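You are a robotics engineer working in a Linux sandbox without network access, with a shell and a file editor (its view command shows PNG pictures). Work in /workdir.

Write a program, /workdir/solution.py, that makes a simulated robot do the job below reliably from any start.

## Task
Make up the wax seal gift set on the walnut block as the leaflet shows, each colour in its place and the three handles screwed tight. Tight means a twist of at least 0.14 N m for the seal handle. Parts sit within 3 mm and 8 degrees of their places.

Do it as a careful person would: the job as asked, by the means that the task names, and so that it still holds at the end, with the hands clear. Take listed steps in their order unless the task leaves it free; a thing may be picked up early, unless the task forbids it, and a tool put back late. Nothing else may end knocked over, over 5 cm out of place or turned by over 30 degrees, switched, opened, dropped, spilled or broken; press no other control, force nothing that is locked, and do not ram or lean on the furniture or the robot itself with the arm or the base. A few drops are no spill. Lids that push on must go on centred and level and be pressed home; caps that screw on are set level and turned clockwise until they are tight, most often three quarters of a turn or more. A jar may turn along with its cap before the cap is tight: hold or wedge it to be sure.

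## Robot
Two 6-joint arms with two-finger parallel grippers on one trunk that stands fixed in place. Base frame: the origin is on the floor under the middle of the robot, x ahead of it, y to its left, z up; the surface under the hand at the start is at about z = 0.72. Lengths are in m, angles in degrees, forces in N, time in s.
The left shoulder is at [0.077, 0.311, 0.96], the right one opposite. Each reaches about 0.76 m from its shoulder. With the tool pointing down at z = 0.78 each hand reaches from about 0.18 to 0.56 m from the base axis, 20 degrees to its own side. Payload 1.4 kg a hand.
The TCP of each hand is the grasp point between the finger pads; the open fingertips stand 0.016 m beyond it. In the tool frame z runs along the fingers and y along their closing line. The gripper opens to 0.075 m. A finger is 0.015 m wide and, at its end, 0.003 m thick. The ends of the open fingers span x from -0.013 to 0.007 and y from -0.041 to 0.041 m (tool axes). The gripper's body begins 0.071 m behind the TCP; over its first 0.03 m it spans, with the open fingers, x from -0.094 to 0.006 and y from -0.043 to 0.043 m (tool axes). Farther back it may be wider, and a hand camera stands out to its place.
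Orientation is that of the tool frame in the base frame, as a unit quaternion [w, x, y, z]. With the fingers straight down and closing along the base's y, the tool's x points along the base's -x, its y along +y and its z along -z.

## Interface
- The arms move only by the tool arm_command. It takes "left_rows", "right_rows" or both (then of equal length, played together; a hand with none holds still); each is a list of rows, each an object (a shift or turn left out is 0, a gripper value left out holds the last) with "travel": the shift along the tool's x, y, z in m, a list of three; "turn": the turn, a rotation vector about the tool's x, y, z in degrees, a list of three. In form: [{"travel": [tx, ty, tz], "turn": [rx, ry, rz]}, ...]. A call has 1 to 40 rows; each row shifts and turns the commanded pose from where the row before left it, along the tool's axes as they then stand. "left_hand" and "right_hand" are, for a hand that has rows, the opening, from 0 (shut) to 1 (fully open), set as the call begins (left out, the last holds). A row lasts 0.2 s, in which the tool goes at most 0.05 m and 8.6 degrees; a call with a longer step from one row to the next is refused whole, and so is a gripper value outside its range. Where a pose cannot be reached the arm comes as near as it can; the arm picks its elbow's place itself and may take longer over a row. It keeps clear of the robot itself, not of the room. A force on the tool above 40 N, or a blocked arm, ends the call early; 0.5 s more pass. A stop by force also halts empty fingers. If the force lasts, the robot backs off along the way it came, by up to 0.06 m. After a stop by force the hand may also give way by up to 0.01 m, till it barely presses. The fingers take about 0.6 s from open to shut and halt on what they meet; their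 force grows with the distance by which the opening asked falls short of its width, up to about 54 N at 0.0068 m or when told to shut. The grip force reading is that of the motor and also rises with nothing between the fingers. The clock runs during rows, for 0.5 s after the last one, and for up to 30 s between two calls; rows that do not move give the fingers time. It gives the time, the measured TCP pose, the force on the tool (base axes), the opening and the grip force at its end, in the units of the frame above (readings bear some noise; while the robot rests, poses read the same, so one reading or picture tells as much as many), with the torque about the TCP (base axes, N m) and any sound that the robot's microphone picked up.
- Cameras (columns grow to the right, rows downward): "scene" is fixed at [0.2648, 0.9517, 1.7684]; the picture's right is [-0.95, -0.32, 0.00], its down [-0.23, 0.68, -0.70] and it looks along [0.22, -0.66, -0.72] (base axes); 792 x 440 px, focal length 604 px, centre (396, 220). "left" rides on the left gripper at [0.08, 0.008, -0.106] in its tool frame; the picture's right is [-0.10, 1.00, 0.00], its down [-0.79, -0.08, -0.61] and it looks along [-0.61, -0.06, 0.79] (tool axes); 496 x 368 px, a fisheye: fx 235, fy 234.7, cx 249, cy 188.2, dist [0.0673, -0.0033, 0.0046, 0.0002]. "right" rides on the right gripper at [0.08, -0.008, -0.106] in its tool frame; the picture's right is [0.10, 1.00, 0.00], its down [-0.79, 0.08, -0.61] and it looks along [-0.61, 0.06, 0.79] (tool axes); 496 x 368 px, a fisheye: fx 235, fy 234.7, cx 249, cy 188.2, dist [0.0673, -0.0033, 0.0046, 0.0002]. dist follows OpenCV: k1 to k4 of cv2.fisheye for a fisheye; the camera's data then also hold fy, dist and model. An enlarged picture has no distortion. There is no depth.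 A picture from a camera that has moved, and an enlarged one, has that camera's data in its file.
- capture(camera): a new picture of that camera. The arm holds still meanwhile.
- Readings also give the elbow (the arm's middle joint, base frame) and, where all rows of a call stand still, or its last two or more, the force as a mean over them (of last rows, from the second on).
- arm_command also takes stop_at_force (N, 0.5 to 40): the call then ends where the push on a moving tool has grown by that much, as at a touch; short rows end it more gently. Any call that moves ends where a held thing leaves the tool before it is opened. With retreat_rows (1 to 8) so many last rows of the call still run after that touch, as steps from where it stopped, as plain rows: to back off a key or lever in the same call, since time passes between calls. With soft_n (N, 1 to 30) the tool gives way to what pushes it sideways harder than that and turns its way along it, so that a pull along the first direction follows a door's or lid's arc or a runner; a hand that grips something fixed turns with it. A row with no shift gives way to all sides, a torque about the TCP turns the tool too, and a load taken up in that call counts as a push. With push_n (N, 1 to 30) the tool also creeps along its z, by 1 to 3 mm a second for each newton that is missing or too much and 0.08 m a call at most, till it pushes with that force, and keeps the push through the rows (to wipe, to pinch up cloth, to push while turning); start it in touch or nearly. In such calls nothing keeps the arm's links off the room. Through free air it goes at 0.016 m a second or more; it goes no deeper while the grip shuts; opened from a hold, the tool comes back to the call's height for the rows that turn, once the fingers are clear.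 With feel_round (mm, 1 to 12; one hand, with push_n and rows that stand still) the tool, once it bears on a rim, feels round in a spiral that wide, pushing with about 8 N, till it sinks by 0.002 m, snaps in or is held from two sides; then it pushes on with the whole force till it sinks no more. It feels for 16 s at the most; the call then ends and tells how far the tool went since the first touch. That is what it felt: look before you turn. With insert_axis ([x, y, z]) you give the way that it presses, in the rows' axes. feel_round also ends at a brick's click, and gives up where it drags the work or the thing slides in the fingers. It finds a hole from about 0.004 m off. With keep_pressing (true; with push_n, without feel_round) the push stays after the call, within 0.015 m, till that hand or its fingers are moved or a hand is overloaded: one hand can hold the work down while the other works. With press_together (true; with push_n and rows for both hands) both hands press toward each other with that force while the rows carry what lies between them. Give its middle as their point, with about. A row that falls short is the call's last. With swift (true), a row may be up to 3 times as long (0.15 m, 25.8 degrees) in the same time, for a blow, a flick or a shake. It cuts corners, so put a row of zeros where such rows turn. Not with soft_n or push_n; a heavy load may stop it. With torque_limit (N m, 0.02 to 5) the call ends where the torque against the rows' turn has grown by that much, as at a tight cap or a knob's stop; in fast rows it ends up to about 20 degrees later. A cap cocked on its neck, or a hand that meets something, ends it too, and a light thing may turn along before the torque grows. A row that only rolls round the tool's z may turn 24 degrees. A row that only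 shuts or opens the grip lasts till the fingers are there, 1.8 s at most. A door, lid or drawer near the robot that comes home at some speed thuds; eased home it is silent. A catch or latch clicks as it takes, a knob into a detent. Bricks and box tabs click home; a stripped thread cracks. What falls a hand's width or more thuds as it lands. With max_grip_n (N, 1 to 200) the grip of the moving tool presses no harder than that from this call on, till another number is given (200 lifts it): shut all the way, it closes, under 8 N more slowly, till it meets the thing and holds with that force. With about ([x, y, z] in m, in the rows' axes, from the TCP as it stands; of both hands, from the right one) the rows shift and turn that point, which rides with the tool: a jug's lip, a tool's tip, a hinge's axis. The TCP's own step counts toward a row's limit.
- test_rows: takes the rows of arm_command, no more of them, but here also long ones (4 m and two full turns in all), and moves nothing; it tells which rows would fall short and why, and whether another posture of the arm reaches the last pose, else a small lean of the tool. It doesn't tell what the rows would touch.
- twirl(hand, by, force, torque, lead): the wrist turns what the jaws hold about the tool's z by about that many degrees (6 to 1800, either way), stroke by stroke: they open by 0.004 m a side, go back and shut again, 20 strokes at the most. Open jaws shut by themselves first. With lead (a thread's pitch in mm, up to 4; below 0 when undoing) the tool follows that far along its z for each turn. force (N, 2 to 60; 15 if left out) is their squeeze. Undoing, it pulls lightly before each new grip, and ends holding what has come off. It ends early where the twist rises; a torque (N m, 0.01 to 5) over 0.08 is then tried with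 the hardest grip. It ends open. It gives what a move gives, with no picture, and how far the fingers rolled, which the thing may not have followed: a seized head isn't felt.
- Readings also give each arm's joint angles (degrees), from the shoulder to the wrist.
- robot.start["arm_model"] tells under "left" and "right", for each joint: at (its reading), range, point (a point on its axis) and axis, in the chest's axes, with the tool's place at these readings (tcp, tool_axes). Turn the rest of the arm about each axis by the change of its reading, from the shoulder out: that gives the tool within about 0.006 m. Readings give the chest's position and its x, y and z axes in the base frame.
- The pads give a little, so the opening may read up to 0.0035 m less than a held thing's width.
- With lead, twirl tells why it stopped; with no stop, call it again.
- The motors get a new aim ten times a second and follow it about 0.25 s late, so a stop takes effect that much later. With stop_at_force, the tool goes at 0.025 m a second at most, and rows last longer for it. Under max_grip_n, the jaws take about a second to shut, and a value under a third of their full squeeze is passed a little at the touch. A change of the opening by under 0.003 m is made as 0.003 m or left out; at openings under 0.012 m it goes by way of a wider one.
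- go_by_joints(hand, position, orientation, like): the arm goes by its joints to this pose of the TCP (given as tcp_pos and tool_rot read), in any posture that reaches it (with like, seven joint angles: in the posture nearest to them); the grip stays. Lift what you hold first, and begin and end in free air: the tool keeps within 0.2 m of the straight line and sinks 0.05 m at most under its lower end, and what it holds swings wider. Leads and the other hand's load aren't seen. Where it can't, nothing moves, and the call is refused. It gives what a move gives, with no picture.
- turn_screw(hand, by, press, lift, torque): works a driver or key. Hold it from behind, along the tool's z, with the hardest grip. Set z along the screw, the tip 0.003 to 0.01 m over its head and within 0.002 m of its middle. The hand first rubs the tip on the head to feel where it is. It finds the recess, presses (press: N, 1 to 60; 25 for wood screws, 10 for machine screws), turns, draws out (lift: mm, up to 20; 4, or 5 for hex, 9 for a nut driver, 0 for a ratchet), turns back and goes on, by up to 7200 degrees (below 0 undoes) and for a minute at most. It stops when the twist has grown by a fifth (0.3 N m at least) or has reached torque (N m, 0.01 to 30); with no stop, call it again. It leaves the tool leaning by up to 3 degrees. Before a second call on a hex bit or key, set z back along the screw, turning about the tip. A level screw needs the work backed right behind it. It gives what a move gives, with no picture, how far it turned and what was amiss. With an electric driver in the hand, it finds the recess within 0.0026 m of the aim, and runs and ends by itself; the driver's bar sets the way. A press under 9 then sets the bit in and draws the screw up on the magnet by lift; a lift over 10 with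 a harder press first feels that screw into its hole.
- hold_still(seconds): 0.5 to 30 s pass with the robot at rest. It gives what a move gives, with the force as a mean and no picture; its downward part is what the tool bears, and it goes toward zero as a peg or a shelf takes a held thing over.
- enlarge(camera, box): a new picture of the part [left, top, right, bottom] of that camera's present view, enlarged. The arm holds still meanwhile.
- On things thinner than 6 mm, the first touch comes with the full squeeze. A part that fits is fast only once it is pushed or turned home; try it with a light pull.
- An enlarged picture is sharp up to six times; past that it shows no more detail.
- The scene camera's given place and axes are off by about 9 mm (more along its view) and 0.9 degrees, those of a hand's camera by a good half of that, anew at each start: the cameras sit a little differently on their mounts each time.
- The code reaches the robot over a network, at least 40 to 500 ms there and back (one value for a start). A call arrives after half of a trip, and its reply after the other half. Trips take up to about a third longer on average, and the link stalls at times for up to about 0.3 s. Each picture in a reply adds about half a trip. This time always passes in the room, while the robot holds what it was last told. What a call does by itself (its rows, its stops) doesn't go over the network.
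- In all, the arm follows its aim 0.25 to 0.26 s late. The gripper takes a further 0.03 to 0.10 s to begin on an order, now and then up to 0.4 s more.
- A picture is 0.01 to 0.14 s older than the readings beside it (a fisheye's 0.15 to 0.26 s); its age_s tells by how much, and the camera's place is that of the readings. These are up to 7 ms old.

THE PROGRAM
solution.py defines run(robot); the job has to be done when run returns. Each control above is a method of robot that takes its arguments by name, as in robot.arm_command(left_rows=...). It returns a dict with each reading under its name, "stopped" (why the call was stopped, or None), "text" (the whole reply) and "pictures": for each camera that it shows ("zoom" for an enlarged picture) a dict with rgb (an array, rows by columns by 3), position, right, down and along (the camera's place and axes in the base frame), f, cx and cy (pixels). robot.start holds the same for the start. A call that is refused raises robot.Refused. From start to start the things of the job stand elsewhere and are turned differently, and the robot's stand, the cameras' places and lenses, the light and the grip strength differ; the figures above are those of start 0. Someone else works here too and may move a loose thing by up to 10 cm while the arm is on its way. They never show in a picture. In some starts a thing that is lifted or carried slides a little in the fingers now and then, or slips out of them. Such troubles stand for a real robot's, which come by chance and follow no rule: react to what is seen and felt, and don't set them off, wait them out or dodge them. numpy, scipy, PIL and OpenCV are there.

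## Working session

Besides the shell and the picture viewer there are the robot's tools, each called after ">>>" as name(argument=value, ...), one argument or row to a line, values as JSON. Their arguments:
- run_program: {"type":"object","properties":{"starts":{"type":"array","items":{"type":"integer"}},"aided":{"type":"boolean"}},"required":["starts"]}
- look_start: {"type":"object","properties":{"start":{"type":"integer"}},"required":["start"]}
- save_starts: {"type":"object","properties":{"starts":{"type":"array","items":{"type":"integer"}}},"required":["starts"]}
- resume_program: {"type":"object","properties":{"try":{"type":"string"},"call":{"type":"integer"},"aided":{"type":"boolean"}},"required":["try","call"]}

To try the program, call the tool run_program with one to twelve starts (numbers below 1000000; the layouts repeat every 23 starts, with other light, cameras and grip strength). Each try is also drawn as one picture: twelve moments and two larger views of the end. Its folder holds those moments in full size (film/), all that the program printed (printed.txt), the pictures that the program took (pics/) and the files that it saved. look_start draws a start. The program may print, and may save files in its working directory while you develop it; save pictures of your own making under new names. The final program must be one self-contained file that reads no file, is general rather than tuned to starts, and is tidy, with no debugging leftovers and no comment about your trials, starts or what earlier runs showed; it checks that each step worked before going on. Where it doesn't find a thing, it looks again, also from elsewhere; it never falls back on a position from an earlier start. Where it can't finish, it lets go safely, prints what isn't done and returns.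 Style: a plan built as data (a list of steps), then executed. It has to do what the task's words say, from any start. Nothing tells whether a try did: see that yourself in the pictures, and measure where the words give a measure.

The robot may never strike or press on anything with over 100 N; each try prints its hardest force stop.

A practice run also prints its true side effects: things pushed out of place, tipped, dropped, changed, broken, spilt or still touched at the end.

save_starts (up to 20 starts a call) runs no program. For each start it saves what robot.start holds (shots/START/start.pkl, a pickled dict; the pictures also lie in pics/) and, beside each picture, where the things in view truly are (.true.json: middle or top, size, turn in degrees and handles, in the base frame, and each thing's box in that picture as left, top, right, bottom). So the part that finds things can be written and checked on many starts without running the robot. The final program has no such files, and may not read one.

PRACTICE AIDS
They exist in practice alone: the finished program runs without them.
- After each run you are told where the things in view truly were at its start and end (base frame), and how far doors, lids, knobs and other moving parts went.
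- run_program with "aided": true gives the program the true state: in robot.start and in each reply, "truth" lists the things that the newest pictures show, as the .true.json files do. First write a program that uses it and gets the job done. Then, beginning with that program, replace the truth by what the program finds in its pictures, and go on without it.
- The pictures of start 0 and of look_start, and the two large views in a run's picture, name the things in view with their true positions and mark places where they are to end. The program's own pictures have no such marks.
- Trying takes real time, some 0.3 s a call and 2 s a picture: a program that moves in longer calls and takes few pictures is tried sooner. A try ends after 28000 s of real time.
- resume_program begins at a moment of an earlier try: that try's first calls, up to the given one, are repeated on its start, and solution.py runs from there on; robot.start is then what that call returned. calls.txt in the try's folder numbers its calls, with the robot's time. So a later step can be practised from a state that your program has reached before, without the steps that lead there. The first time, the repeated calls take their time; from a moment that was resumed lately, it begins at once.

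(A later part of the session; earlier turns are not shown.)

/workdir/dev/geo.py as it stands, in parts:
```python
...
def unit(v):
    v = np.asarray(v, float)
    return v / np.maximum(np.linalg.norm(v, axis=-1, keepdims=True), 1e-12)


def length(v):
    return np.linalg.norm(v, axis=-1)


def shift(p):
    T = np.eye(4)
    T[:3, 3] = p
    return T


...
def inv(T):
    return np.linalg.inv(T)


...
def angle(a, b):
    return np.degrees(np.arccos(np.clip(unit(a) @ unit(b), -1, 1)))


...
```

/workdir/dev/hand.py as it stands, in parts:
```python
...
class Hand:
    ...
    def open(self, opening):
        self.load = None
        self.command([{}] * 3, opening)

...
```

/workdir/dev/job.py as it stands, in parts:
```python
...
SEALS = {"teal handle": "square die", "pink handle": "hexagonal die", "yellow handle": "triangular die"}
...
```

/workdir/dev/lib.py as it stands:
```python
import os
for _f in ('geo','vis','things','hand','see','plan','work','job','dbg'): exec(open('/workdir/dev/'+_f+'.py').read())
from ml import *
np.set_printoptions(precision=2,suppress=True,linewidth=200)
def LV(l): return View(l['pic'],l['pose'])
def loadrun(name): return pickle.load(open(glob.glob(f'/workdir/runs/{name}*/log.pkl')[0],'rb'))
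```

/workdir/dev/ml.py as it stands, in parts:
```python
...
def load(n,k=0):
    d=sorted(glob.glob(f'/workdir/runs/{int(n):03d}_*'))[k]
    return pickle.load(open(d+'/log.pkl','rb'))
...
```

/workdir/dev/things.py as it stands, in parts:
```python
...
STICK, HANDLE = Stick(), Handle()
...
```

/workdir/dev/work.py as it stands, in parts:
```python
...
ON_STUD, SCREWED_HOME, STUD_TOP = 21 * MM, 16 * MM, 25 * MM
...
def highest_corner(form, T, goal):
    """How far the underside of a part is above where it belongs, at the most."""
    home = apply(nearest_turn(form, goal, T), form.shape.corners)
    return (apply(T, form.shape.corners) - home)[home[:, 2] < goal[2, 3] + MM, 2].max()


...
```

>>> run_program(
  starts=[22,147,160,170,45,104,130,131,93,113],
  aided=true,
)

```text
start 22: the program ran to its end; ended at 1820 s after 945 calls; force stops 0; side effects: none; picture: runs/044_start22/film.png
truly, at the start (base frame, m): square seal die middle [0.644, -0.204, 0.739], turned 54.0 degrees; hexagonal seal die middle [0.65, -0.374, 0.737], turned 77.0 degrees; triangular seal die middle [0.372, -0.284, 0.734], turned 46.0 degrees; sealing wax stick middle [0.457, 0.232, 0.736], turned -33.0 degrees; sealing wax stick middle [0.538, 0.226, 0.736], turned -23.0 degrees; sealing wax stick middle [0.452, 0.354, 0.727], turned 88.0 degrees; sealing wax stick middle [0.381, 0.069, 0.734], turned -132.0 degrees; tea light middle [0.609, 0.295, 0.737], turned 23.0 degrees; seal handle middle [0.489, -0.251, 0.741], turned 176.0 degrees; seal handle middle [0.386, -0.173, 0.736], turned -177.0 degrees; seal handle middle [0.309, -0.096, 0.732], turned -158.0 degrees; walnut gift block middle [0.515, -0.025, 0.738], turned -90.0 degrees; seal set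 kit board middle [0.515, -0.025, 0.732], turned -90.0 degrees
truly, at the end (base frame, m): square seal die middle [0.552, -0.064, 0.753], turned 87.0 degrees; hexagonal seal die middle [0.552, -0.124, 0.753], turned 145.0 degrees; triangular seal die middle [0.482, -0.068, 0.753], turned 148.0 degrees; sealing wax stick middle [0.517, 0.081, 0.748], turned -90.0 degrees; sealing wax stick middle [0.516, 0.051, 0.748], turned -90.0 degrees; sealing wax stick middle [0.515, 0.021, 0.748], turned 90.0 degrees; sealing wax stick middle [0.517, -0.009, 0.748], turned 90.0 degrees; tea light middle [0.481, -0.121, 0.749], turned -8.0 degrees; seal handle middle [0.552, -0.064, 0.795], turned -102.0 degrees; seal handle middle [0.552, -0.124, 0.795], turned -117.0 degrees; seal handle middle [0.484, -0.064, 0.795], turned -73.0 degrees; round stamp middle [0.46, -0.72, 0.736], turned -90.0 degrees; folded blue t-shirt middle [0.29, -0.797, 0.751], turned -89.0 degrees; folded blue t-shirt middle [0.294, -0.804, 0.73], turned -91.0 degrees
Setback on the way to the square die in the square pocket: the fingers have missed the square die
Setback on the way to the yellow handle tight on the triangular die: the yellow handle does not show on its die

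start 147: the program ran to its end; ended at 1938 s after 1054 calls; force stops 0; side effects: none; picture: runs/044_start147/film.png
truly, at the start (base frame, m): square seal die middle [0.613, -0.263, 0.741], turned 133.0 degrees; hexagonal seal die middle [0.428, -0.148, 0.741], turned -24.0 degrees; triangular seal die middle [0.371, 0.122, 0.732], turned 66.0 degrees; sealing wax stick middle [0.53, 0.33, 0.736], turned -92.0 degrees; sealing wax stick middle [0.382, 0.199, 0.734], turned 32.0 degrees; sealing wax stick middle [0.375, 0.401, 0.726], turned 40.0 degrees; sealing wax stick middle [0.467, 0.392, 0.736], turned 145.0 degrees; tea light middle [0.56, 0.375, 0.737], turned -84.0 degrees; seal handle middle [0.503, -0.245, 0.743], turned -175.0 degrees; seal handle middle [0.488, -0.156, 0.741], turned -23.0 degrees; seal handle middle [0.737, -0.053, 0.732], turned 7.0 degrees; walnut gift block middle [0.515, 0.025, 0.738], turned -90.0 degrees; folded blue t-shirt middle [0.29, -0.747, 0.751], turned -89.0 degrees; seal set kit board middle [0.515, 0.025, 0.732], turned -90.0 degrees; round stamp middle [0.46, -0.67, 0.736], turned -90.0 degrees; folded blue t-shirt middle [0.294, -0.754, 0.73], turned -91.0 degrees
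truly, at the end (base frame, m): square seal die middle [0.553, -0.016, 0.753], turned 87.0 degrees; hexagonal seal die middle [0.553, -0.076, 0.753], turned -94.0 degrees; triangular seal die middle [0.482, -0.02, 0.753], turned 148.0 degrees; sealing wax stick middle [0.518, 0.128, 0.748], turned -90.0 degrees; sealing wax stick middle [0.517, 0.098, 0.748], turned 90.0 degrees; sealing wax stick middle [0.518, 0.069, 0.748], turned -90.0 degrees; sealing wax stick middle [0.518, 0.039, 0.748], turned 90.0 degrees; tea light middle [0.482, -0.074, 0.749], turned -147.0 degrees; seal handle middle [0.553, -0.016, 0.795], turned -99.0 degrees; seal handle middle [0.553, -0.076, 0.795], turned -5.0 degrees; seal handle middle [0.485, -0.016, 0.795], turned 74.0 degrees; folded blue t-shirt middle [0.29, -0.747, 0.751], turned -89.0 degrees; round stamp middle [0.46, -0.67, 0.736], turned -90.0 degrees; folded blue t-shirt middle [0.294, -0.754, 0.73], turned -91.0 degrees

start 160: the program ran to its end; ended at 2008 s after 977 calls; force stops 0; side effects: none; picture: runs/044_start160/film.png
truly, at the start (base frame, m): square seal die middle [0.644, -0.204, 0.739], turned 54.0 degrees; hexagonal seal die middle [0.65, -0.374, 0.737], turned 77.0 degrees; triangular seal die middle [0.372, -0.284, 0.734], turned 46.0 degrees; sealing wax stick middle [0.457, 0.232, 0.736], turned -33.0 degrees; sealing wax stick middle [0.538, 0.226, 0.736], turned -23.0 degrees; sealing wax stick middle [0.452, 0.354, 0.727], turned 88.0 degrees; sealing wax stick middle [0.381, 0.069, 0.734], turned -132.0 degrees; tea light middle [0.609, 0.295, 0.737], turned 23.0 degrees; seal handle middle [0.489, -0.251, 0.741], turned 176.0 degrees; seal handle middle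 [0.386, -0.173, 0.736], turned -177.0 degrees; seal handle middle [0.309, -0.096, 0.732], turned -158.0 degrees; walnut gift block middle [0.515, -0.025, 0.738], turned -90.0 degrees; seal set kit board middle [0.515, -0.025, 0.732], turned -90.0 degrees
truly, at the end (base frame, m): square seal die middle [0.553, -0.064, 0.753], turned 87.0 degrees; hexagonal seal die middle [0.552, -0.124, 0.753], turned 145.0 degrees; triangular seal die middle [0.482, -0.068, 0.753], turned 148.0 degrees; sealing wax stick middle [0.518, 0.081, 0.748], turned -91.0 degrees; sealing wax stick middle [0.517, 0.052, 0.748], turned -90.0 degrees; sealing wax stick middle [0.517, 0.021, 0.748], turned 90.0 degrees; sealing wax stick middle [0.517, -0.008, 0.748], turned 90.0 degrees; tea light middle [0.48, -0.121, 0.749], turned -10.0 degrees; seal handle middle [0.553, -0.064, 0.795], turned -107.0 degrees; seal handle middle [0.552, -0.124, 0.795], turned -132.0 degrees; seal handle middle [0.485, -0.064, 0.795], turned 109.0 degrees; round stamp middle [0.46, -0.72, 0.736], turned -90.0 degrees; folded blue t-shirt middle [0.29, -0.797, 0.751], turned -89.0 degrees; folded blue t-shirt middle [0.294, -0.804, 0.73], turned -91.0 degrees
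Setback on the way to the square die in the square pocket: the fingers have missed the square die
Setback on the way to the square die in the square pocket: the square die does not show in the fingers

start 170: the program ran to its end; ended at 2099 s after 1059 calls; force stops 0; side effects: none; picture: runs/044_start170/film.png
truly, at the start (base frame, m): square seal die middle [0.613, -0.263, 0.741], turned 133.0 degrees; hexagonal seal die middle [0.428, -0.148, 0.741], turned -24.0 degrees; triangular seal die middle [0.371, 0.122, 0.732], turned 66.0 degrees; sealing wax stick middle [0.53, 0.33, 0.736], turned -92.0 degrees; sealing wax stick middle [0.382, 0.199, 0.734], turned 32.0 degrees; sealing wax stick middle [0.375, 0.401, 0.726], turned 40.0 degrees; sealing wax stick middle [0.467, 0.392, 0.736], turned 145.0 degrees; tea light middle [0.56, 0.375, 0.737], turned -84.0 degrees; seal handle middle [0.503, -0.245, 0.743], turned -175.0 degrees; seal handle middle [0.488, -0.156, 0.741], turned -23.0 degrees; seal handle middle [0.737, -0.053, 0.732], turned 7.0 degrees; round stamp middle [0.46, -0.67, 0.736], turned -90.0 degrees; folded blue t-shirt middle [0.29, -0.747, 0.751], turned -89.0 degrees; walnut gift block middle [0.515, 0.025, 0.738], turned -90.0 degrees; seal set kit board middle [0.515, 0.025, 0.732], turned -90.0 degrees; folded blue t-shirt middle [0.294, -0.754, 0.73], turned -91.0 degrees
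truly, at the end (base frame, m): square seal die middle [0.551, -0.015, 0.753], turned 88.0 degrees; hexagonal seal die middle [0.551, -0.075, 0.753], turned -94.0 degrees; triangular seal die middle [0.48, -0.019, 0.753], turned 148.0 degrees; sealing wax stick middle [0.515, 0.131, 0.748], turned -90.0 degrees; sealing wax stick middle [0.515, 0.1, 0.748], turned 90.0 degrees; sealing wax stick middle [0.514, 0.07, 0.748], turned -90.0 degrees; sealing wax stick middle [0.515, 0.04, 0.748], turned 90.0 degrees; tea light middle [0.48, -0.073, 0.749], turned -142.0 degrees; seal handle middle [0.551, -0.015, 0.795], turned -107.0 degrees; seal handle middle [0.551, -0.075, 0.795], turned -47.0 degrees; seal handle middle [0.483, -0.015, 0.795], turned -28.0 degrees; folded blue t-shirt middle [0.29, -0.747, 0.751], turned -89.0 degrees; round stamp middle [0.46, -0.67, 0.736], turned -90.0 degrees; folded blue t-shirt middle [0.294, -0.754, 0.73], turned -91.0 degrees

start 45: the program ran to its end; ended at 1808 s after 875 calls; force stops 0; side effects: none; picture: runs/044_start45/film.png
truly, at the start (base frame, m): square seal die middle [0.644, -0.204, 0.739], turned 54.0 degrees; hexagonal seal die middle [0.65, -0.374, 0.737], turned 77.0 degrees; triangular seal die middle [0.372, -0.284, 0.734], turned 46.0 degrees; sealing wax stick middle [0.457, 0.232, 0.736], turned -33.0 degrees; sealing wax stick middle [0.538, 0.226, 0.736], turned -23.0 degrees; sealing wax stick middle [0.452, 0.354, 0.727], turned 88.0 degrees; sealing wax stick middle [0.381, 0.069, 0.734], turned -132.0 degrees; tea light middle [0.609, 0.295, 0.737], turned 23.0 degrees; seal handle middle [0.489, -0.251, 0.741], turned 176.0 degrees; seal handle middle [0.386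, -0.173, 0.736], turned -177.0 degrees; seal handle middle [0.309, -0.096, 0.732], turned -158.0 degrees; walnut gift block middle [0.515, -0.025, 0.738], turned -90.0 degrees; seal set kit board middle [0.515, -0.025, 0.732], turned -90.0 degrees; embossing roller carrier plate middle [0.66, 0.765, 0.865], slid to 0.0 (shut 0.0, open 0.25)
truly, at the end (base frame, m): square seal die middle [0.552, -0.064, 0.753], turned 87.0 degrees; hexagonal seal die middle [0.552, -0.124, 0.753], turned 145.0 degrees; triangular seal die middle [0.482, -0.068, 0.753], turned 148.0 degrees; sealing wax stick middle [0.517, 0.081, 0.748], turned -91.0 degrees; sealing wax stick middle [0.516, 0.051, 0.748], turned -90.0 degrees; sealing wax stick middle [0.517, 0.021, 0.748], turned 90.0 degrees; sealing wax stick middle [0.517, -0.009, 0.748], turned 90.0 degrees; tea light middle [0.479, -0.122, 0.749], turned 16.0 degrees; seal handle middle [0.552, -0.064, 0.795], turned -103.0 degrees; seal handle middle [0.552, -0.124, 0.795], turned -131.0 degrees; seal handle middle [0.484, -0.064, 0.795], turned 145.0 degrees; round stamp middle [0.46, -0.72, 0.736], turned -90.0 degrees; folded blue t-shirt middle [0.29, -0.797, 0.751], turned -89.0 degrees; folded blue t-shirt middle [0.294, -0.804, 0.73], turned -91.0 degrees
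truly, parts that move: embossing roller carrier plate slides from 0 (shut) to 250 (open) mm: 0 at the start, 0 to 0 on the way, 0 at the end
Setback on the way to the square die in the square pocket: the fingers have missed the square die

start 104: the program ran to its end; ended at 2233 s after 977 calls; force stops 0; side effects: none; picture: runs/044_start104/film.png
truly, at the start (base frame, m): square seal die middle [0.368, -0.011, 0.732], turned 105.0 degrees; hexagonal seal die middle [0.48, -0.206, 0.741], turned 106.0 degrees; triangular seal die middle [0.39, -0.306, 0.732], turned -17.0 degrees; sealing wax stick middle [0.432, 0.284, 0.736], turned -173.0 degrees; sealing wax stick middle [0.555, 0.347, 0.736], turned 179.0 degrees; sealing wax stick middle [0.429, 0.438, 0.736], turned -149.0 degrees; sealing wax stick middle [0.587, 0.429, 0.736], turned 94.0 degrees; tea light middle [0.402, 0.169, 0.737], turned -120.0 degrees; seal handle middle [0.526, -0.257, 0.743], turned -150.0 degrees; seal handle middle [0.514, -0.394, 0.732], turned -64.0 degrees; seal handle middle [0.473, -0.094, 0.741], turned -114.0 degrees; walnut gift block middle [0.515, 0.075, 0.738], turned -90.0 degrees; folded blue t-shirt middle [0.29, -0.697, 0.751], turned -89.0 degrees; seal set kit board middle [0.515, 0.075, 0.732], turned -90.0 degrees; round stamp middle [0.46, -0.62, 0.736], turned -90.0 degrees; folded blue t-shirt middle [0.294, -0.704, 0.73], turned -91.0 degrees
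truly, at the end (base frame, m): square seal die middle [0.553, 0.035, 0.753], turned 177.0 degrees; hexagonal seal die middle [0.553, -0.025, 0.753], turned 86.0 degrees; triangular seal die middle [0.482, 0.03, 0.753], turned 148.0 degrees; sealing wax stick middle [0.518, 0.18, 0.748], turned -90.0 degrees; sealing wax stick middle [0.517, 0.15, 0.748], turned 90.0 degrees; sealing wax stick middle [0.518, 0.12, 0.748], turned -90.0 degrees; sealing wax stick middle [0.518, 0.089, 0.748], turned 90.0 degrees; tea light middle [0.482, -0.024, 0.749], turned 145.0 degrees; seal handle middle [0.553, 0.035, 0.795], turned -104.0 degrees; seal handle middle [0.553, -0.025, 0.795], turned -119.0 degrees; seal handle middle [0.485, 0.035, 0.795], turned -37.0 degrees; round stamp middle [0.46, -0.62, 0.736], turned -90.0 degrees; folded blue t-shirt middle [0.29, -0.697, 0.751], turned -89.0 degrees; folded blue t-shirt middle [0.294, -0.704, 0.73], turned -91.0 degrees

start 130: the program ran to its end; ended at 1603 s after 918 calls; force stops 0; side effects: none; picture: runs/044_start130/film.png
truly, at the start (base frame, m): square seal die middle [0.651, -0.201, 0.732], turned -79.0 degrees; hexagonal seal die middle [0.439, -0.05, 0.741], turned 39.0 degrees; triangular seal die middle [0.389, -0.139, 0.74], turned -37.0 degrees; sealing wax stick middle [0.587, 0.35, 0.736], turned 99.0 degrees; sealing wax stick middle [0.419, 0.311, 0.736], turned -110.0 degrees; sealing wax stick middle [0.454, 0.409, 0.736], turned 162.0 degrees; sealing wax stick middle [0.561, 0.293, 0.736], turned 71.0 degrees; tea light middle [0.55, 0.472, 0.737], turned -107.0 degrees; seal handle middle [0.649, -0.013, 0.738], turned 22.0 degrees; seal handle middle [0.59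, -0.126, 0.743], turned 55.0 degrees; seal handle middle [0.273, -0.262, 0.732], turned -169.0 degrees; walnut gift block middle [0.515, 0.125, 0.738], turned -90.0 degrees; seal set kit board middle [0.515, 0.125, 0.732], turned -90.0 degrees
truly, at the end (base frame, m): square seal die middle [0.552, 0.086, 0.753], turned -3.0 degrees; hexagonal seal die middle [0.552, 0.026, 0.753], turned -35.0 degrees; triangular seal die middle [0.489, 0.086, 0.753], turned -92.0 degrees; sealing wax stick middle [0.516, 0.231, 0.748], turned 90.0 degrees; sealing wax stick middle [0.517, 0.201, 0.748], turned -90.0 degrees; sealing wax stick middle [0.517, 0.171, 0.748], turned 90.0 degrees; sealing wax stick middle [0.516, 0.141, 0.748], turned 90.0 degrees; tea light middle [0.48, 0.029, 0.749], turned -169.0 degrees; seal handle middle [0.552, 0.086, 0.795], turned -80.0 degrees; seal handle middle [0.552, 0.026, 0.795], turned -119.0 degrees; seal handle middle [0.484, 0.086, 0.795], turned 67.0 degrees; round stamp middle [0.46, -0.57, 0.736], turned -90.0 degrees; folded blue t-shirt middle [0.29, -0.647, 0.751], turned -89.0 degrees; folded blue t-shirt middle [0.294, -0.654, 0.73], turned -91.0 degrees; walnut gift block middle [0.516, 0.126, 0.738], turned -90.0 degrees

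start 131: the program ran to its end; ended at 2012 s after 1039 calls; force stops 0; side effects: none; picture: runs/044_start131/film.png
truly, at the start (base frame, m): square seal die middle [0.669, 0.001, 0.741], turned 178.0 degrees; hexagonal seal die middle [0.483, -0.119, 0.741], turned 158.0 degrees; triangular seal die middle [0.454, 0.09, 0.741], turned 171.0 degrees; sealing wax stick middle [0.562, 0.358, 0.736], turned 88.0 degrees; sealing wax stick middle [0.679, 0.336, 0.736], turned 12.0 degrees; sealing wax stick middle [0.634, 0.428, 0.736], turned -94.0 degrees; sealing wax stick middle [0.423, 0.22, 0.726], turned 13.0 degrees; tea light middle [0.542, 0.255, 0.737], turned 90.0 degrees; seal handle middle [0.418, -0.24, 0.732], turned -174.0 degrees; seal handle middle [0.508, -0.248, 0.741], turned 170.0 degrees; seal handle middle [0.473, -0.297, 0.739], turned -17.0 degrees; folded blue t-shirt middle [0.34, -0.697, 0.751], turned -89.0 degrees; folded blue t-shirt middle [0.344, -0.704, 0.73], turned -91.0 degrees; round stamp middle [0.51, -0.62, 0.736], turned -90.0 degrees
truly, at the end (base frame, m): square seal die middle [0.603, 0.034, 0.753], turned 177.0 degrees; hexagonal seal die middle [0.603, -0.026, 0.753], turned -155.0 degrees; triangular seal die middle [0.54, 0.034, 0.753], turned -92.0 degrees; sealing wax stick middle [0.568, 0.179, 0.748], turned 90.0 degrees; sealing wax stick middle [0.568, 0.149, 0.748], turned 90.0 degrees; sealing wax stick middle [0.567, 0.119, 0.748], turned -90.0 degrees; sealing wax stick middle [0.568, 0.089, 0.748], turned 90.0 degrees; tea light middle [0.531, -0.024, 0.749], turned 36.0 degrees; seal handle middle [0.603, 0.034, 0.795], turned 143.0 degrees; seal handle middle [0.603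, -0.026, 0.795], turned -106.0 degrees; seal handle middle [0.535, 0.034, 0.795], turned -173.0 degrees; folded blue t-shirt middle [0.34, -0.697, 0.751], turned -89.0 degrees; folded blue t-shirt middle [0.344, -0.704, 0.73], turned -91.0 degrees; round stamp middle [0.51, -0.62, 0.736], turned -90.0 degrees
Setback on the way to the tea light in the round pocket: the fingers have missed the tea light

start 93: the program ran to its end; ended at 1959 s after 1020 calls; force stops 0; side effects: none; picture: runs/044_start93/film.png
truly, at the start (base frame, m): square seal die middle [0.631, -0.363, 0.732], turned 136.0 degrees; hexagonal seal die middle [0.61, -0.279, 0.741], turned 50.0 degrees; triangular seal die middle [0.489, -0.151, 0.741], turned 179.0 degrees; sealing wax stick middle [0.498, 0.31, 0.736], turned -87.0 degrees; sealing wax stick middle [0.562, 0.378, 0.736], turned -173.0 degrees; sealing wax stick middle [0.442, 0.223, 0.736], turned -170.0 degrees; sealing wax stick middle [0.378, 0.399, 0.727], turned -4.0 degrees; tea light middle [0.546, 0.237, 0.737], turned 45.0 degrees; seal handle middle [0.389, -0.137, 0.738], turned 148.0 degrees; seal handle middle [0.377, -0.281, 0.734], turned -155.0 degrees; seal handle middle [0.499, -0.348, 0.738], turned -130.0 degrees; folded blue t-shirt middle [0.29, -0.747, 0.751], turned -89.0 degrees; round stamp middle [0.46, -0.67, 0.736], turned -90.0 degrees; folded blue t-shirt middle [0.294, -0.754, 0.73], turned -91.0 degrees; embossing roller carrier plate middle [0.66, 0.815, 0.865], slid to 0.0 (shut 0.0, open 0.25)
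truly, at the end (base frame, m): square seal die middle [0.552, -0.013, 0.753], turned 177.0 degrees; hexagonal seal die middle [0.552, -0.073, 0.753], turned 85.0 degrees; triangular seal die middle [0.489, -0.014, 0.753], turned -92.0 degrees; sealing wax stick middle [0.518, 0.132, 0.748], turned -90.0 degrees; sealing wax stick middle [0.517, 0.101, 0.748], turned -90.0 degrees; sealing wax stick middle [0.516, 0.071, 0.748], turned -90.0 degrees; sealing wax stick middle [0.517, 0.042, 0.748], turned -90.0 degrees; tea light middle [0.48, -0.072, 0.749], turned -7.0 degrees; seal handle middle [0.552, -0.013, 0.795], turned -133.0 degrees; seal handle middle [0.552, -0.073, 0.795], turned -121.0 degrees; seal handle middle [0.484, -0.013, 0.795], turned -106.0 degrees; round stamp middle [0.46, -0.67, 0.736], turned -90.0 degrees; folded blue t-shirt middle [0.29, -0.747, 0.751], turned -89.0 degrees; folded blue t-shirt middle [0.294, -0.754, 0.73], turned -91.0 degrees
truly, parts that move: embossing roller carrier plate slides from 0 (shut) to 250 (open) mm: 0 at the start, 0 to 0 on the way, 0 at the end
Setback on the way to the pink handle tight on the hexagonal die: the pink handle does not go in
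Setback on the way to the pink handle tight on the hexagonal die: the pink handle does not go in

start 113: the program ran to its end; ended at 1896 s after 976 calls; force stops 0; side effects: none; picture: runs/044_start113/film.png
truly, at the start (base frame, m): square seal die middle [0.379, -0.146, 0.736], turned -85.0 degrees; hexagonal seal die middle [0.645, -0.264, 0.738], turned -84.0 degrees; triangular seal die middle [0.509, -0.373, 0.741], turned 92.0 degrees; sealing wax stick middle [0.377, 0.215, 0.734], turned 123.0 degrees; sealing wax stick middle [0.418, 0.313, 0.727], turned 89.0 degrees; sealing wax stick middle [0.549, 0.169, 0.736], turned 7.0 degrees; sealing wax stick middle [0.384, -0.054, 0.734], turned -25.0 degrees; tea light middle [0.38, 0.026, 0.733], turned -3.0 degrees; seal handle middle [0.336, -0.343, 0.732], turned -10.0 degrees; seal handle middle [0.531, -0.251, 0.744], turned -119.0 degrees; seal handle middle [0.632, -0.118, 0.743], turned -54.0 degrees; walnut gift block middle [0.515, -0.075, 0.738], turned -90.0 degrees; seal set kit board middle [0.515, -0.075, 0.732], turned -90.0 degrees; folded blue t-shirt middle [0.29, -0.847, 0.751], turned -89.0 degrees; round stamp middle [0.46, -0.77, 0.736], turned -90.0 degrees; folded blue t-shirt middle [0.294, -0.854, 0.73], turned -91.0 degrees
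truly, at the end (base frame, m): square seal die middle [0.552, -0.114, 0.753], turned -3.0 degrees; hexagonal seal die middle [0.552, -0.174, 0.753], turned 146.0 degrees; triangular seal die middle [0.482, -0.119, 0.753], turned 148.0 degrees; sealing wax stick middle [0.517, 0.031, 0.748], turned 90.0 degrees; sealing wax stick middle [0.517, 0.001, 0.748], turned 90.0 degrees; sealing wax stick middle [0.517, -0.03, 0.748], turned 90.0 degrees; sealing wax stick middle [0.517, -0.059, 0.748], turned -90.0 degrees; tea light middle [0.481, -0.173, 0.749], turned -33.0 degrees; seal handle middle [0.552, -0.114, 0.795], turned -171.0 degrees; seal handle middle [0.552, -0.174, 0.795], turned 149.0 degrees; seal handle middle [0.484, -0.114, 0.795], turned 110.0 degrees; round stamp middle [0.46, -0.77, 0.736], turned -90.0 degrees; folded blue t-shirt middle [0.29, -0.847, 0.751], turned -89.0 degrees
truly, parts that move: embossing roller carrier plate slides from 0 (shut) to 250 (open) mm: 0 at the start, 0 to 0 on the way, 0 at the end
Setback on the way to the pink handle tight on the hexagonal die: the pink handle does not go in
```

```bash
cd /workdir/dev; mkdir -p old/v044; cp geo.py vis.py things.py hand.py see.py plan.py work.py job.py old/v044/; ./sm.sh 44; cd ../runs; for d in 044_start93 044_start113; do echo == $d; awk '/ put True/{buf=""} {buf=buf"\n"$0} /SETBACK.*does not go in/{print buf}' $d/trace.txt | grep -E "put True|pressed|corner|fit|loc q" | sed -E 's/moved.*TRUE/TRUE/; s/ +/ /g; s/fit (teal|pink|yellow) handle//' | awk '!($1==p && /^[0-9]+ [0-9]+ +q/){print} /^[0-9]+ [0-9]+ +q/{p=$1}' | cut -c1-120 | head -64; done
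```

```text
104> 2:|c 3:|c 4:|c 5:|cccc 7:|c 8:S|cccc 9:|ccc 10:|c 13:S|cccT 14:|ccT 15:S|cT [977 2232 END cpu 127 rss 315]
113> 2:|c 3:|c 4:|c 5:|cc 7:|c 8:|cc 9:|cccc 10:|c 12:S 13:|cT 14:|ccccccXS 14:|cccT 15:S|ccT [976 1896 END cpu 136 rss 331]
130> 2:|c 3:|c 4:|c 5:|c 7:|c 8:|cc 9:|c 10:|c 12:S 13:|cT 14:S|cT 15:|cT [918 1603 END cpu 106 rss 303]
131> 2:|c 3:S|c 4:|c 5:S|c 7:X 7:|c 8:|c 9:|c 10:|c 13:|cT 14:|cT 15:|cT [1039 2012 END cpu 116 rss 334]
147> 2:|cc 3:|c 4:S|c 5:|c 7:|c 8:|cc 9:|cc 10:|c 12:S 13:S|ccT 14:S|ccT 15:|cT [1054 1938 END cpu 175 rss 323]
160> 2:|cc 3:|c 4:|c 5:|c 7:|cc 8:X 8:|ccXS 8:|c 9:|c 10:|c 13:|ccT 14:S|cT 15:S|cT [977 2008 END cpu 126 rss 304]
170> 2:|c 3:|c 4:S|cc 5:|c 7:|c 8:|c 9:|ccc 10:|cc 12:S 13:S|cT 14:S|cT 15:|cT [1059 2099 END cpu 184 rss 328]
22> 2:|cc 3:|c 4:|c 5:|cc 7:|c 8:X 8:S|c 9:|c 10:|c 13:|cT 14:S|cT 15:S|cTX 15:T [945 1820 END cpu 121 rss 301]
45> 2:|c 3:|c 4:|c 5:|c 7:|c 8:X 8:|c 9:|cc 10:|c 13:|cT 14:S|cT 15:S|cT [875 1808 END cpu 116 rss 296]
93> 2:|c 3:|c 4:|c 5:|c 7:|c 8:|c 9:|cc 10:|c 13:|cccT 14:|ccccccXS 14:|ccccccXS 14:|ccccT 15:|ccT [1020 1958 END cpu 126 rss 313]
== 044_start93
535 951 put True [ 36. -100. 14.2] r[ -0. -0. -90.]
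539 960 loc q0.42 shown0.51 [ 0.7 -0.6 -0.2] [-1.8 -2.6 1.4]
539 960  q0.56 at [ 36.3 -106.3 42.3] t3.5 TRUE[ 2 1 -1] t3
542 964 loc q0.43 shown0.42 [-0.2 -0. -0.1] [0. 0.6 0.6]
542 964  q0.55 at [ 36.3 -101.4 20.2] t1.3 TRUE[ 2 2 -1] t1
544 968 pressed [-0.7 0. 4.3] [0.7 0.3 0.1] F [-4.6, -0.3, 1.9] M [-0.13, 0.08, 0.03] w25.6
545 968 loc q0.43 shown0.43 [-0.2 -0.1 -0.2] [ 0.7 -1.9 0.6]
545 968  q0.54 at [ 36.2 -100.8 15.5] t0.5 TRUE[ 2 1 -1] t1
545 968 corner 2.5
548 971 loc q0.43 shown0.39 [0. 0.1 0.2] [ 0.5 -0.7 -0.1]
548 971  q0.53 at [ 35.5 -101.4 20.7] t0.5 TRUE[ 1 2 -1] t0
550 978 pressed [ 0.2 -1. 4.7] [ 1.1 0.2 -0.1] F [-0.8, -2.5, 1.4] M [-0.13, 0.03, 0.04] w25.6
551 978 loc q0.43 shown0.44 [ 0.1 -0.1 -0.3] [ 0.1 -0.6 0.1]
551 978  q0.53 at [ 36.1 -100.5 15.3] t0.4 TRUE[ 2 2 -1] t1
551 978 corner 2.5
554 982 loc q0.41 shown0.39 [ 0. -0. 0.2] [-0.1 0.7 -0.4]
554 982  q0.54 at [ 35.8 -99.4 21. ] t0.9 TRUE[ 1 1 -2] t0
556 992 pressed [ 0.5 -0.3 4.5] [1.2 0.2 0. ] F [2.2, -4.0, 2.5] M [-0.13, 0.03, 0.04] w25.6
557 992 loc q0.43 shown0.44 [-0. 0.1 -0.1] [-0.1 -0.8 0.2]
557 992  q0.56 at [ 36.2 -100.6 15.4] t0.5 TRUE[ 2 1 -1] t1
557 992 corner 2.4
560 996 loc q0.43 shown0.40 [-0. 0.1 0.4] [-0.2 0.4 0.9]
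560 996  q0.60 at [ 35.3 -101.4 21.5] t1.1 TRUE[ 1 2 -2] t1
562 1002 pressed [0.4 0. 4.9] [1.2 0.4 0.1] F [-3.1, -3.3, 4.5] M [-0.23, 0.13, 0.0] w25.6
563 1002 loc q0.43 shown0.44 [ 0. -0.2 -0.4] [ 0.2 -0. 0.2]
563 1002  q0.55 at [ 36.1 -101. 15.8] t0.3 TRUE[ 2 1 -1] t1
563 1002 corner 2.7
566 1005 loc q0.44 shown0.41 [-0.1 0.1 0. ] [ 0.3 -0.5 -0.8]
566 1005  q0.56 at [ 36.1 -100.7 17.9] t1.6 TRUE[ 1 2 -2] t1
568 1012 pressed [ 0.2 -1.4 4.8] [1.3 0.2 0.2] F [0.0, -3.8, 3.3] M [-0.23, 0.11, 0.04] w25.6
569 1012 loc q0.42 shown0.45 [ 0.1 -0. -0.1] [-0.1 -0.5 0.3]
569 1012  q0.59 at [ 36.1 -100.5 15.3] t2.0 TRUE[ 2 1 -1] t1
569 1012 corner 3.0
572 1015 loc q0.41 shown0.43 [-0.2 0. 0.1] [-0.2 0.3 0.3]
572 1015  q0.60 at [ 36.6 -100.6 21.5] t1.7 TRUE[ 1 2 -1] t1
574 1026 pressed [-0.3 -1. 5.4] [ 1.8 -0. 0.2] F [2.9, -3.0, 1.9] M [-0.19, 0.03, 0.0] w25.6
575 1026 loc q0.44 shown0.48 [ 0.3 0. -0. ] [ 0.4 -0.1 -0.8]
575 1026  q0.56 at [ 36.2 -100.5 14.8] t1.0 TRUE[2 2 0] t0
575 1026 corner 2.5
605 1091 put True [ 36. -100. 14.2] r[ -0. -0. -144.]
609 1104 loc q0.47 shown0.39 [-0.3 -0.1 0.2] [-1.6 -2.9 -0.9]
609 1104  q0.82 at [ 29.4 -104.5 43.8] t1.3 TRUE[1 1 1] t1
612 1106 loc q0.47 shown0.43 [-0.2 0.1 0. ] [0.1 0.2 0. ]
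612 1106  q0.82 at [ 34.2 -100.8 23.5] t1.1 TRUE[1 1 0] t0
614 1110 pressed [6.3 2.2 7.5] [ 0.6 -1.5 0.2] F [-3.1, -1.3, 4.6] M [-0.1, 0.07, -0.01] w25.6
615 1110 loc q0.49 shown0.44 [ 0. -0.1 -0.3] [ 0.3 -0.2 1.7]
615 1110  q0.83 at [ 44. -97.6 21.1] t0.8 TRUE[1 1 0] t2
615 1110 corner 7.2
618 1113 loc q0.49 shown0.43 [-0.2 0.2 0.2] [-1.4 1.8 -1.4]
618 1113  q0.82 at [ 33.6 -99.4 21.2] t1.0 TRUE[1 1 0] t0
620 1120 pressed [4.4 3.7 8.1] [ 0.9 -1.4 0.5] F [-3.0, -2.1, 4.1] M [-0.07, 0.07, 0.04] w25.6
621 1120 loc q0.50 shown0.47 [ 0.2 -0.1 -0.2] [ 1.2 -2.2 1.2]
621 1120  q0.83 at [ 43. -97.4 21.2] t1.1 TRUE[1 1 0] t3
621 1120 corner 7.3
624 1123 loc q0.48 shown0.44 [-0.2 0.1 0.1] [ 0.1 0. -1.2]
624 1123  q0.84 at [ 35.2 -100.4 21.3] t0.9 TRUE[1 1 0] t1
626 1132 pressed [3.9 2.9 7.4] [ 1. -1.2 0. ] F [-4.1, -2.4, 5.2] M [-0.1, 0.16, 0.04] w25.6
627 1132 loc q0.49 shown0.45 [ 0.2 -0. 0. ] [ 0.2 -0.5 1.2]
627 1132  q0.86 at [ 36.4 -99.6 20.9] t4.2 TRUE[1 1 0] t4
627 1132 corner 7.2
630 1136 loc q0.49 shown0.42 [-0.2 0.1 -0. ] [-1.1 1.9 -1. ]
630 1136  q0.86 at [ 32.4 -100.4 21.2] t1.1 TRUE[1 1 0] t0
632 1143 pressed [4.6 3.4 8. ] [ 1.3 -1.9 0.1] F [-3.4, -1.3, 3.8] M [-0.02, 0.05, -0.02] w25.6
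633 1143 loc q0.50 shown0.46 [ 0.1 -0. -0. ] [ 1. -0.8 1. ]
== 044_start113
533 987 put True [ 36. -100. 14.2] r[ -0. -0. -102.]
536 997 loc q0.40 shown0.49 [-0. -0.6 -0.3] [-1.8 1. 0.7]
536 997  q0.55 at [ 34.8 -101. 41.5] t1.0 TRUE[ 2 1 -1] t1
539 1001 loc q0.42 shown0.40 [-0.6 -0.2 -0.2] [-0.3 0. 1.9]
539 1001  q0.48 at [ 35.6 -101.5 24.8] t0.9 TRUE[ 1 1 -2] t0
542 1006 pressed [0.3 0.3 5.1] [ 0.8 0.3 -0.1] F [-1.8, -0.2, 2.1] M [0.06, 0.03, 0.0] w25.9
543 1006 loc q0.42 shown0.43 [-0.2 0. -0.3] [ 0.4 -2. 0.8]
543 1006  q0.51 at [ 36.3 -101.2 18.4] t0.9 TRUE[ 1 1 -3] t2
543 1006 corner 3.6
546 1010 loc q0.42 shown0.39 [ 0.2 -0. -0.1] [ 0.1 -0.3 -0.5]
546 1010  q0.51 at [ 36.8 -99.9 25.8] t0.9 TRUE[ 1 1 -2] t2
548 1017 pressed [ 0.7 -1.3 4.5] [ 1.3 0.2 -0.1] F [0.8, -2.9, 3.2] M [-0.17, 0.06, 0.01] w25.9
549 1017 loc q0.42 shown0.44 [-0.1 0.1 0.1] [-0.3 -0.8 0.1]
549 1017  q0.50 at [ 36. -101.6 17.2] t0.8 TRUE[ 2 0 -3] t2
549 1017 corner 2.4
552 1021 loc q0.41 shown0.41 [ 0.3 -0.2 0.2] [ 0.5 0.7 -0. ]
552 1021  q0.50 at [ 37.1 -100.4 23.4] t0.3 TRUE[ 1 1 -3] t1
554 1032 pressed [ 0.8 -0.4 4.6] [ 1.4 0.1 -0.3] F [2.7, -4.1, 2.2] M [-0.19, 0.05, 0.03] w25.9
555 1032 loc q0.42 shown0.46 [ 0.1 0.1 -0.1] [-0.6 -0.9 -0.3]
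555 1032  q0.49 at [ 36. -101.2 16.3] t0.3 TRUE[ 1 1 -2] t1
555 1032 corner 2.1
558 1036 loc q0.42 shown0.45 [-0.3 -0.1 0.3] [-0.8 2.1 -0.7]
558 1036  q0.54 at [ 35.3 -101.4 19.1] t1.1 TRUE[ 1 1 -3] t0
560 1044 pressed [0.7 0. 4.3] [ 1.6 -0.1 -0.3] F [3.9, -2.9, 1.6] M [-0.18, -0.02, -0.03] w25.9
561 1044 loc q0.41 shown0.48 [ 0.2 -0.2 -0.2] [-1.1 -1.6 0.2]
561 1044  q0.50 at [ 35.6 -101.7 16.5] t1.7 TRUE[ 2 1 -2] t3
561 1044 corner 2.5
564 1048 loc q0.41 shown0.42 [-0.2 0.1 -0.2] [-0. 0.2 0. ]
564 1048  q0.54 at [ 36.6 -98.9 22.8] t0.6 TRUE[ 2 0 -1] t1
566 1055 pressed [2. 0.4 9.6] [ 2.9 0.4 -1. ] F [-1.3, -2.0, 5.3] M [-0.06, -0.03, 0.01] w25.9
567 1055 loc q0.39 shown0.45 [0.2 0. 0.2] [-0.8 -0.3 0.9]
567 1055  q0.53 at [ 37.4 -94.7 22.5] t2.7 TRUE[ 1 0 -2] t4
567 1055 corner 8.9
570 1059 loc q0.41 shown0.43 [-0.1 0.1 -0.2] [-0.1 0.4 -1.1]
570 1059  q0.54 at [ 35.5 -98. 22.6] t0.4 TRUE[ 1 1 -2] t2
573 1072 pressed [ 2.5 -0. 3.1] [ 1.5 -1. -0.5] F [5.2, -1.9, 0.5] M [-0.06, -0.14, 0.01] w25.5
574 1072 loc q0.41 shown0.49 [ 0.2 -0.3 0.2] [-1. -0.2 0.1]
574 1072  q0.57 at [ 36. -100.9 16. ] t2.4 TRUE[ 2 1 -1] t2
574 1072 corner 2.1
```

```bash
cd /workdir/runs; grep -B32 -A12 "SETBACK the yellow" 044_start22/trace.txt | sed -E 's/ +/ /g' | cut -c1-170
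```

```text
767 1462 lag [ 0.5 0.6 -2.9]
768 1462 fit yellow handle q0.91 at [-197.8 277.5 20.1] t87.0 moved [ 1.1 0.7 -0.8] [-0.5 -0.9 -3.4] TRUE[-1 -1 3] t84
768 1462 put True [-32. -40. 14.2] r[ 0. 0. 78.]
772 1476 loc q0.51 shown0.30 [-0. -0.3 0.4] [-1.1 1.7 -1. ]
772 1476 anchor left 21 innov [-0. -0.3 0.4] [-1.1 1.7 -1. ] bias [-1.5 0. -0.6 1.7 -0.1 -1.8] base [502.6 -38.8 751.9]
772 1476 fit yellow handle q0.80 at [-30. -37.3 43.5] t0.2 moved [-0.2 -0.1 0.4] [0. 0. 0.1] TRUE[2 2 0] t3
772 1476 fit yellow handle q0.80 at [-30. -37.4 43.5] t0.2 moved [-0.2 -0.1 0.3] [ 0. -0.1 0.1] TRUE[2 3 0] t3
774 1479 lag [1.9 1.9 2.1]
775 1479 loc q0.50 shown0.37 [0. 0.2 0. ] [-0.1 0.2 -0. ]
775 1479 fit yellow handle q0.80 at [-30.2 -37.5 24.2] t0.6 moved [ 0.4 -0. 0.4] [-0. -0. -0.] TRUE[1 3 0] t3
775 1479 fit yellow handle q0.80 at [-30.2 -37.5 24.2] t0.5 moved [0.2 0. 0.2] [ 0. 0.1 -0. ] TRUE[1 3 0] t3
777 1483 pressed [ 0.5 -0.6 2. ] [-0.2 0.3 -0. ] F [-2.9, 2.0, 2.1] M [0.1, 0.07, 0.01] w25.3
778 1483 loc q0.51 shown0.36 [-0.1 -0.1 0.1] [0. 0.6 0.6]
778 1483 fit yellow handle q0.78 at [-31.8 -39.1 14.3] t1.0 moved [ 1.2 0.1 -0.6] [ 0. 0.4 -0. ] TRUE[2 3 0] t2
778 1483 fit yellow handle q0.78 at [-31.8 -39.1 14.3] t1.0 moved [1.2 0.1 1.8] [ 0. 0.4 -0. ] TRUE[2 3 0] t2
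778 1483 corner 0.2
782 1488 stroke right 156 lean10
787 1503 loc q0.37 shown0.41 [ 0.2 0.8 -0.2] [-0. -1.2 0.9]
787 1503 fit triangular die q0.82 at [-32.2 -40. -5.1] t1.7 moved [-0.7 -1.5 -1.1] [-0.6 0.1 1.7] TRUE[-1 -4 -2] t0
787 1503 fit yellow handle q0.65 at [-32.7 -39.6 15.7] t1.3 moved [1.4 2.6 0.3] [ 1.7 -0.8 -0.2] TRUE[ 1 1 -1] t0
787 1503 gap 4.8 err [-0. -1.2 0.9] F [1.8, 0.8, 1.3] M [0.0, 0.03, 0.01]
790 1507 loc q0.38 shown0.38 [ 0.2 -0.6 0.2] [-1.4 0.5 0.6]
790 1507 fit triangular die q0.74 at [-32.2 -40. -5.1] t2.0 moved [-0.1 -2. -0.8] [-0.6 0.1 1.7] TRUE[-1 -4 -2] t0
790 1507 fit yellow handle q0.56 at [-32.7 -39.9 14.9] t1.9 moved [ 1.5 3.3 -2. ] [ 2.4 -0.9 -0.9] TRUE[1 2 0] t0
790 1507 gap 3.9 err [-1.5 -0.7 1.5] F [-2.2, -0.7, 0.0] M [0.03, 0.01, -0.02]
794 1513 loc q0.33 shown0.43 [-0.5 -0.5 -0.1] [ 0.8 -1.6 -1.9]
794 1513 fit triangular die q0.83 at [-32. -40.2 -6.4] t2.2 moved [ 1.3 -1.7 -0.3] [-0.4 -0.4 0.4] TRUE[-2 -4 -1] t0
794 1513 fit yellow handle q0.60 at [-32.5 -40.6 14.1] t0.9 moved [-2.1 2.2 1.7] [1.5 1.4 0.6] TRUE[1 1 0] t0
794 1513 gap 4.5 err [-0.6 -2.3 -0.4] F [0.2, 0.4, -0.2] M [-0.06, 0.0, 0.0]
797 1520 loc q0.37 shown0.34 [-1.6 0.8 0.8] [ 1.2 -4. -0.6]
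797 1520 fit triangular die q0.53 at [-32.7 -41.4 -8.5] t12.7 moved [12.7 0.1 -3.3] [-0.7 -4.1 -2. ] TRUE[-1 0 1] t0
797 1520 fit yellow handle q0.16 at [-32.5 -45.6 13. ] t10.3 moved [-2.4 0.5 -0.3] [0.5 1.8 1.8] TRUE[ 1 13 2] t0
797 1520 SETBACK the yellow handle does not show on its die
797 1520 RECOVER 
800 1525 STEP 15 the yellow handle tight on the triangular die cpu 112
803 1532 loc q0.42 shown0.85 [ 0.1 -0.4 0.2] [-2.3 -0.1 -2.6]
803 1532 anchor right 32 innov [ 0.1 -0.4 0.2] [-2.3 -0.1 -2.6] bias [-2.7 0.5 -1.1 6.8 -0.6 -2.9] base [507. -47.7 754.5]
803 1532 fit yellow handle q0.72 at [-32.2 -40.9 13.9] t0.5 moved [-0.5 -0.2 0.1] [-0.3 -0.6 0.2] TRUE[1 2 1] t0
803 1532 sits yellow handle True 0.9
803 1532 stroke right 156 lean10
806 1539 loc q0.36 shown0.41 [ 0.2 0.7 -0.2] [-0.1 -0.5 1.5]
806 1539 fit triangular die q0.74 at [-32.3 -40. -5.1] t1.4 moved [-0.5 -1.3 -0.9] [-0.6 0.1 1.7] TRUE[-1 -4 -2] t0
806 1539 fit yellow handle q0.66 at [-32.8 -39.7 15.9] t1.4 moved [1.3 2.5 0.6] [ 1.6 -0.7 0.5] TRUE[ 1 1 -1] t0
806 1539 gap 5.0 err [-0.1 -0.5 1.5] F [-0.1, 0.3, 0.7] M [0.01, 0.03, 0.04]
809 1543 loc q0.38 shown0.38 [ 0. -0.5 0.2] [-1.4 0.2 -0.1]
```

```bash
cd /workdir/dev; cat > c98.py <<'E'
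from ov import *
import sys,re
rows=[]
for run in sys.argv[1:]:
  for d in sorted(glob.glob('/workdir/runs/%03d_start*'%int(run))):
    L=pickle.load(open(d+'/log.pkl','rb')); V={v['call']:v for v in L['views']}; k=0
    B=[t for v in L['views'] for t in v['truth'] or [] if 'walnut' in t['name']]
    for l in open(d+'/trace.txt'):
        if ' put True' in l: k=0
        if ' pressed ' in l: n=[float(x) for x in re.findall(r'-?\d+\.?\d*',l.split('pressed')[1])]
        if ' corner ' in l:
            c=int(l.split()[0]); v=V[c]; name=v['load'][0]
            if 'handle' not in name: continue
            seat=v['placed'][SEALS[name]]; o=np.array(B[0]['centre'])+[0,0,.01]
            t=min([t for t in v['truth'] if 'handle' in t['name']],key=lambda t:length(t['centre']-o-seat[:3,3]-.058*Z))
            fits=[(T,q) for nm,T,q in v['items']]; P=v['pose']@inv(v['mount']); out=unit(P[:3,2]*[1,1,0]); T=fits[-1][0]
            corner=float(l.split()[-1])
            ch=min(fits,key=lambda f:abs(highest_corner(HANDLE,f[0],seat@shift(Z*ON_STUD))*1000-corner))[0]
            e=(ch[:3,3]-seat[:3,3])*1000
            rows.append((round((t['centre'][2]-o[2])*1000-37.5-14.2,1),d.split('/')[-1],c,k,corner,round(fits[0][0][2,3]*1000-14.2,1),round(e@out,1),round(e@np.cross(Z,out),1),round(angle(ch[:3,2],Z),1),n[2],round(fits[0][1]-fits[1][1],2) if len(fits)>1 else 0)); k+=1
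pickle.dump(rows,open('/tmp/h.pkl','wb'))
print(np.unique([round(r[0]) for r in rows],return_counts=True))
for r in sorted(rows):
    if (r[0]<2 and r[4]>1.5) or (r[0]>=2 and r[4]<3.9) or (r[0]>=2 and np.hypot(r[6],r[7])<2) or (r[0]<2 and np.hypot(r[6],r[7])>2): print(*r)
E
OMP_NUM_THREADS=1 python3 c98.py 39 40 41 43 44
```

```text
(array([0, 1, 2, 3, 4, 5, 6, 7]), array([130,   4,   2,  19,  60,   2,   6,   5]))
0.3 039_start101 474 1 1.3 0.8 -2.6 -0.4 3.1 2.3 0.01
0.3 039_start112 695 0 0.1 -0.1 2.7 -0.4 1.4 1.9 -0.01
0.3 039_start93 510 0 1.8 1.0 -0.5 0.1 0.7 3.8 0.01
0.3 040_start85 833 1 0.5 0.1 -1.3 -1.6 1.8 2.3 0.01
0.3 041_start125 485 1 1.2 0.7 -2.0 -0.4 3.5 3.1 0.0
0.3 041_start125 658 2 1.7 0.7 0.2 0.6 4.6 3.4 0.02
0.3 041_start130 366 0 1.7 1.5 -1.2 0.3 1.6 3.1 0.01
0.3 041_start130 638 1 1.6 1.3 -1.5 -0.3 3.0 2.7 0.01
0.3 041_start130 925 2 0.8 0.4 -2.1 -0.6 2.3 2.7 -0.01
0.3 044_start104 444 2 1.6 0.9 -2.7 -0.2 3.6 3.2 0.01
0.3 044_start104 622 1 1.7 1.5 -1.0 0.1 0.6 3.9 0.01
0.3 044_start113 549 1 2.4 3.0 -1.5 -0.1 0.5 4.5 0.03
0.3 044_start113 555 2 2.1 2.1 -1.2 0.0 0.3 4.6 -0.01
0.3 044_start113 561 3 2.5 2.3 -1.6 0.5 1.7 4.3 -0.01
0.3 044_start113 574 5 2.1 1.8 -0.9 -0.0 2.4 3.1 0.14
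0.3 044_start130 372 0 1.3 1.0 -2.1 -0.3 1.8 2.9 0.0
0.3 044_start160 436 1 1.1 0.4 -2.5 -0.6 2.8 2.0 0.02
0.3 044_start22 401 0 1.4 0.8 -2.4 -0.2 3.0 3.2 0.01
0.3 044_start93 363 2 1.0 0.5 -2.1 -0.2 2.1 2.5 0.0
0.3 044_start93 545 0 2.5 1.3 -0.9 -0.1 1.0 4.3 0.01
0.3 044_start93 551 1 2.5 1.1 -0.6 -0.1 0.9 4.7 0.01
0.3 044_start93 557 2 2.4 1.2 -0.6 -0.1 0.4 4.5 0.03
0.3 044_start93 563 3 2.7 1.6 -1.0 -0.1 0.8 4.9 0.0
0.3 044_start93 569 4 3.0 1.1 -0.7 -0.1 1.1 4.8 0.06
0.3 044_start93 575 5 2.5 0.6 -0.8 -0.2 0.1 5.4 0.06
1.3 039_start94 796 0 1.7 1.3 -0.4 -0.8 2.2 3.5 0.02
1.3 044_start113 543 0 3.6 4.2 -1.1 -0.4 0.7 5.1 0.03
2.3 040_start104 455 0 2.0 1.8 0.3 0.1 0.6 4.1 0.0
2.3 041_start133 711 0 1.2 1.7 0.9 -0.5 0.8 3.0 0.03
3.3 039_start101 468 0 4.6 3.8 -1.2 -1.5 3.9 5.5 0.02
3.3 039_start108 583 0 4.5 3.9 0.4 -0.4 3.4 5.4 0.02
3.3 039_start93 751 0 3.9 3.8 -0.4 -0.6 0.4 5.4 0.01
3.3 040_start104 631 0 2.7 2.8 0.6 -0.1 0.6 4.3 0.0
3.3 040_start108 460 0 3.7 3.5 2.3 -1.5 1.7 5.0 0.01
3.3 041_start120 545 0 3.6 3.5 0.0 -0.5 1.0 5.0 -0.0
3.3 041_start125 646 0 4.6 3.9 0.1 0.2 4.0 4.8 -0.0
3.3 041_start130 832 2 4.3 4.2 0.2 -1.5 1.5 5.5 0.01
3.3 041_start130 911 0 4.6 4.2 -0.5 1.3 3.7 5.7 0.0
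3.3 041_start131 868 0 3.6 3.4 1.2 -3.2 0.7 4.9 0.01
3.3 043_start147 316 0 3.0 2.9 0.3 0.9 0.5 4.8 0.0
3.3 044_start113 825 0 4.4 4.0 1.2 -0.8 2.8 5.5 -0.0
4.3 040_start104 637 1 3.8 3.5 1.5 -2.6 1.0 5.3 0.01
4.3 040_start104 811 0 3.8 3.9 3.8 -0.7 0.5 6.2 -0.0
4.3 041_start119 831 0 3.0 3.2 1.4 -0.7 0.9 4.5 0.02
4.3 041_start130 543 0 4.8 4.7 1.4 -0.7 0.6 6.1 0.0
4.3 041_start130 820 0 3.8 3.8 0.2 -2.1 0.3 5.1 -0.0
4.3 041_start130 918 1 4.4 4.3 0.2 -1.5 1.3 5.5 -0.01
4.3 043_start170 303 0 4.6 4.4 1.3 0.7 0.5 5.7 0.0
4.3 044_start104 616 0 5.3 5.4 1.4 -0.3 1.0 6.1 -0.0
4.3 044_start113 621 1 5.4 5.1 0.5 -0.1 2.8 5.9 0.01
5.3 044_start113 614 0 5.8 5.2 -0.0 -0.1 4.1 6.1 -0.0
6.3 044_start93 627 2 7.2 6.7 0.7 0.1 4.3 7.4 0.01
6.3 044_start93 645 5 7.1 6.6 0.6 0.2 5.0 7.4 0.01
6.3 044_start93 684 0 7.7 6.7 0.1 -0.1 5.8 7.5 0.02
6.3 044_start93 690 1 7.0 6.3 0.1 -0.0 3.7 7.5 0.03
```

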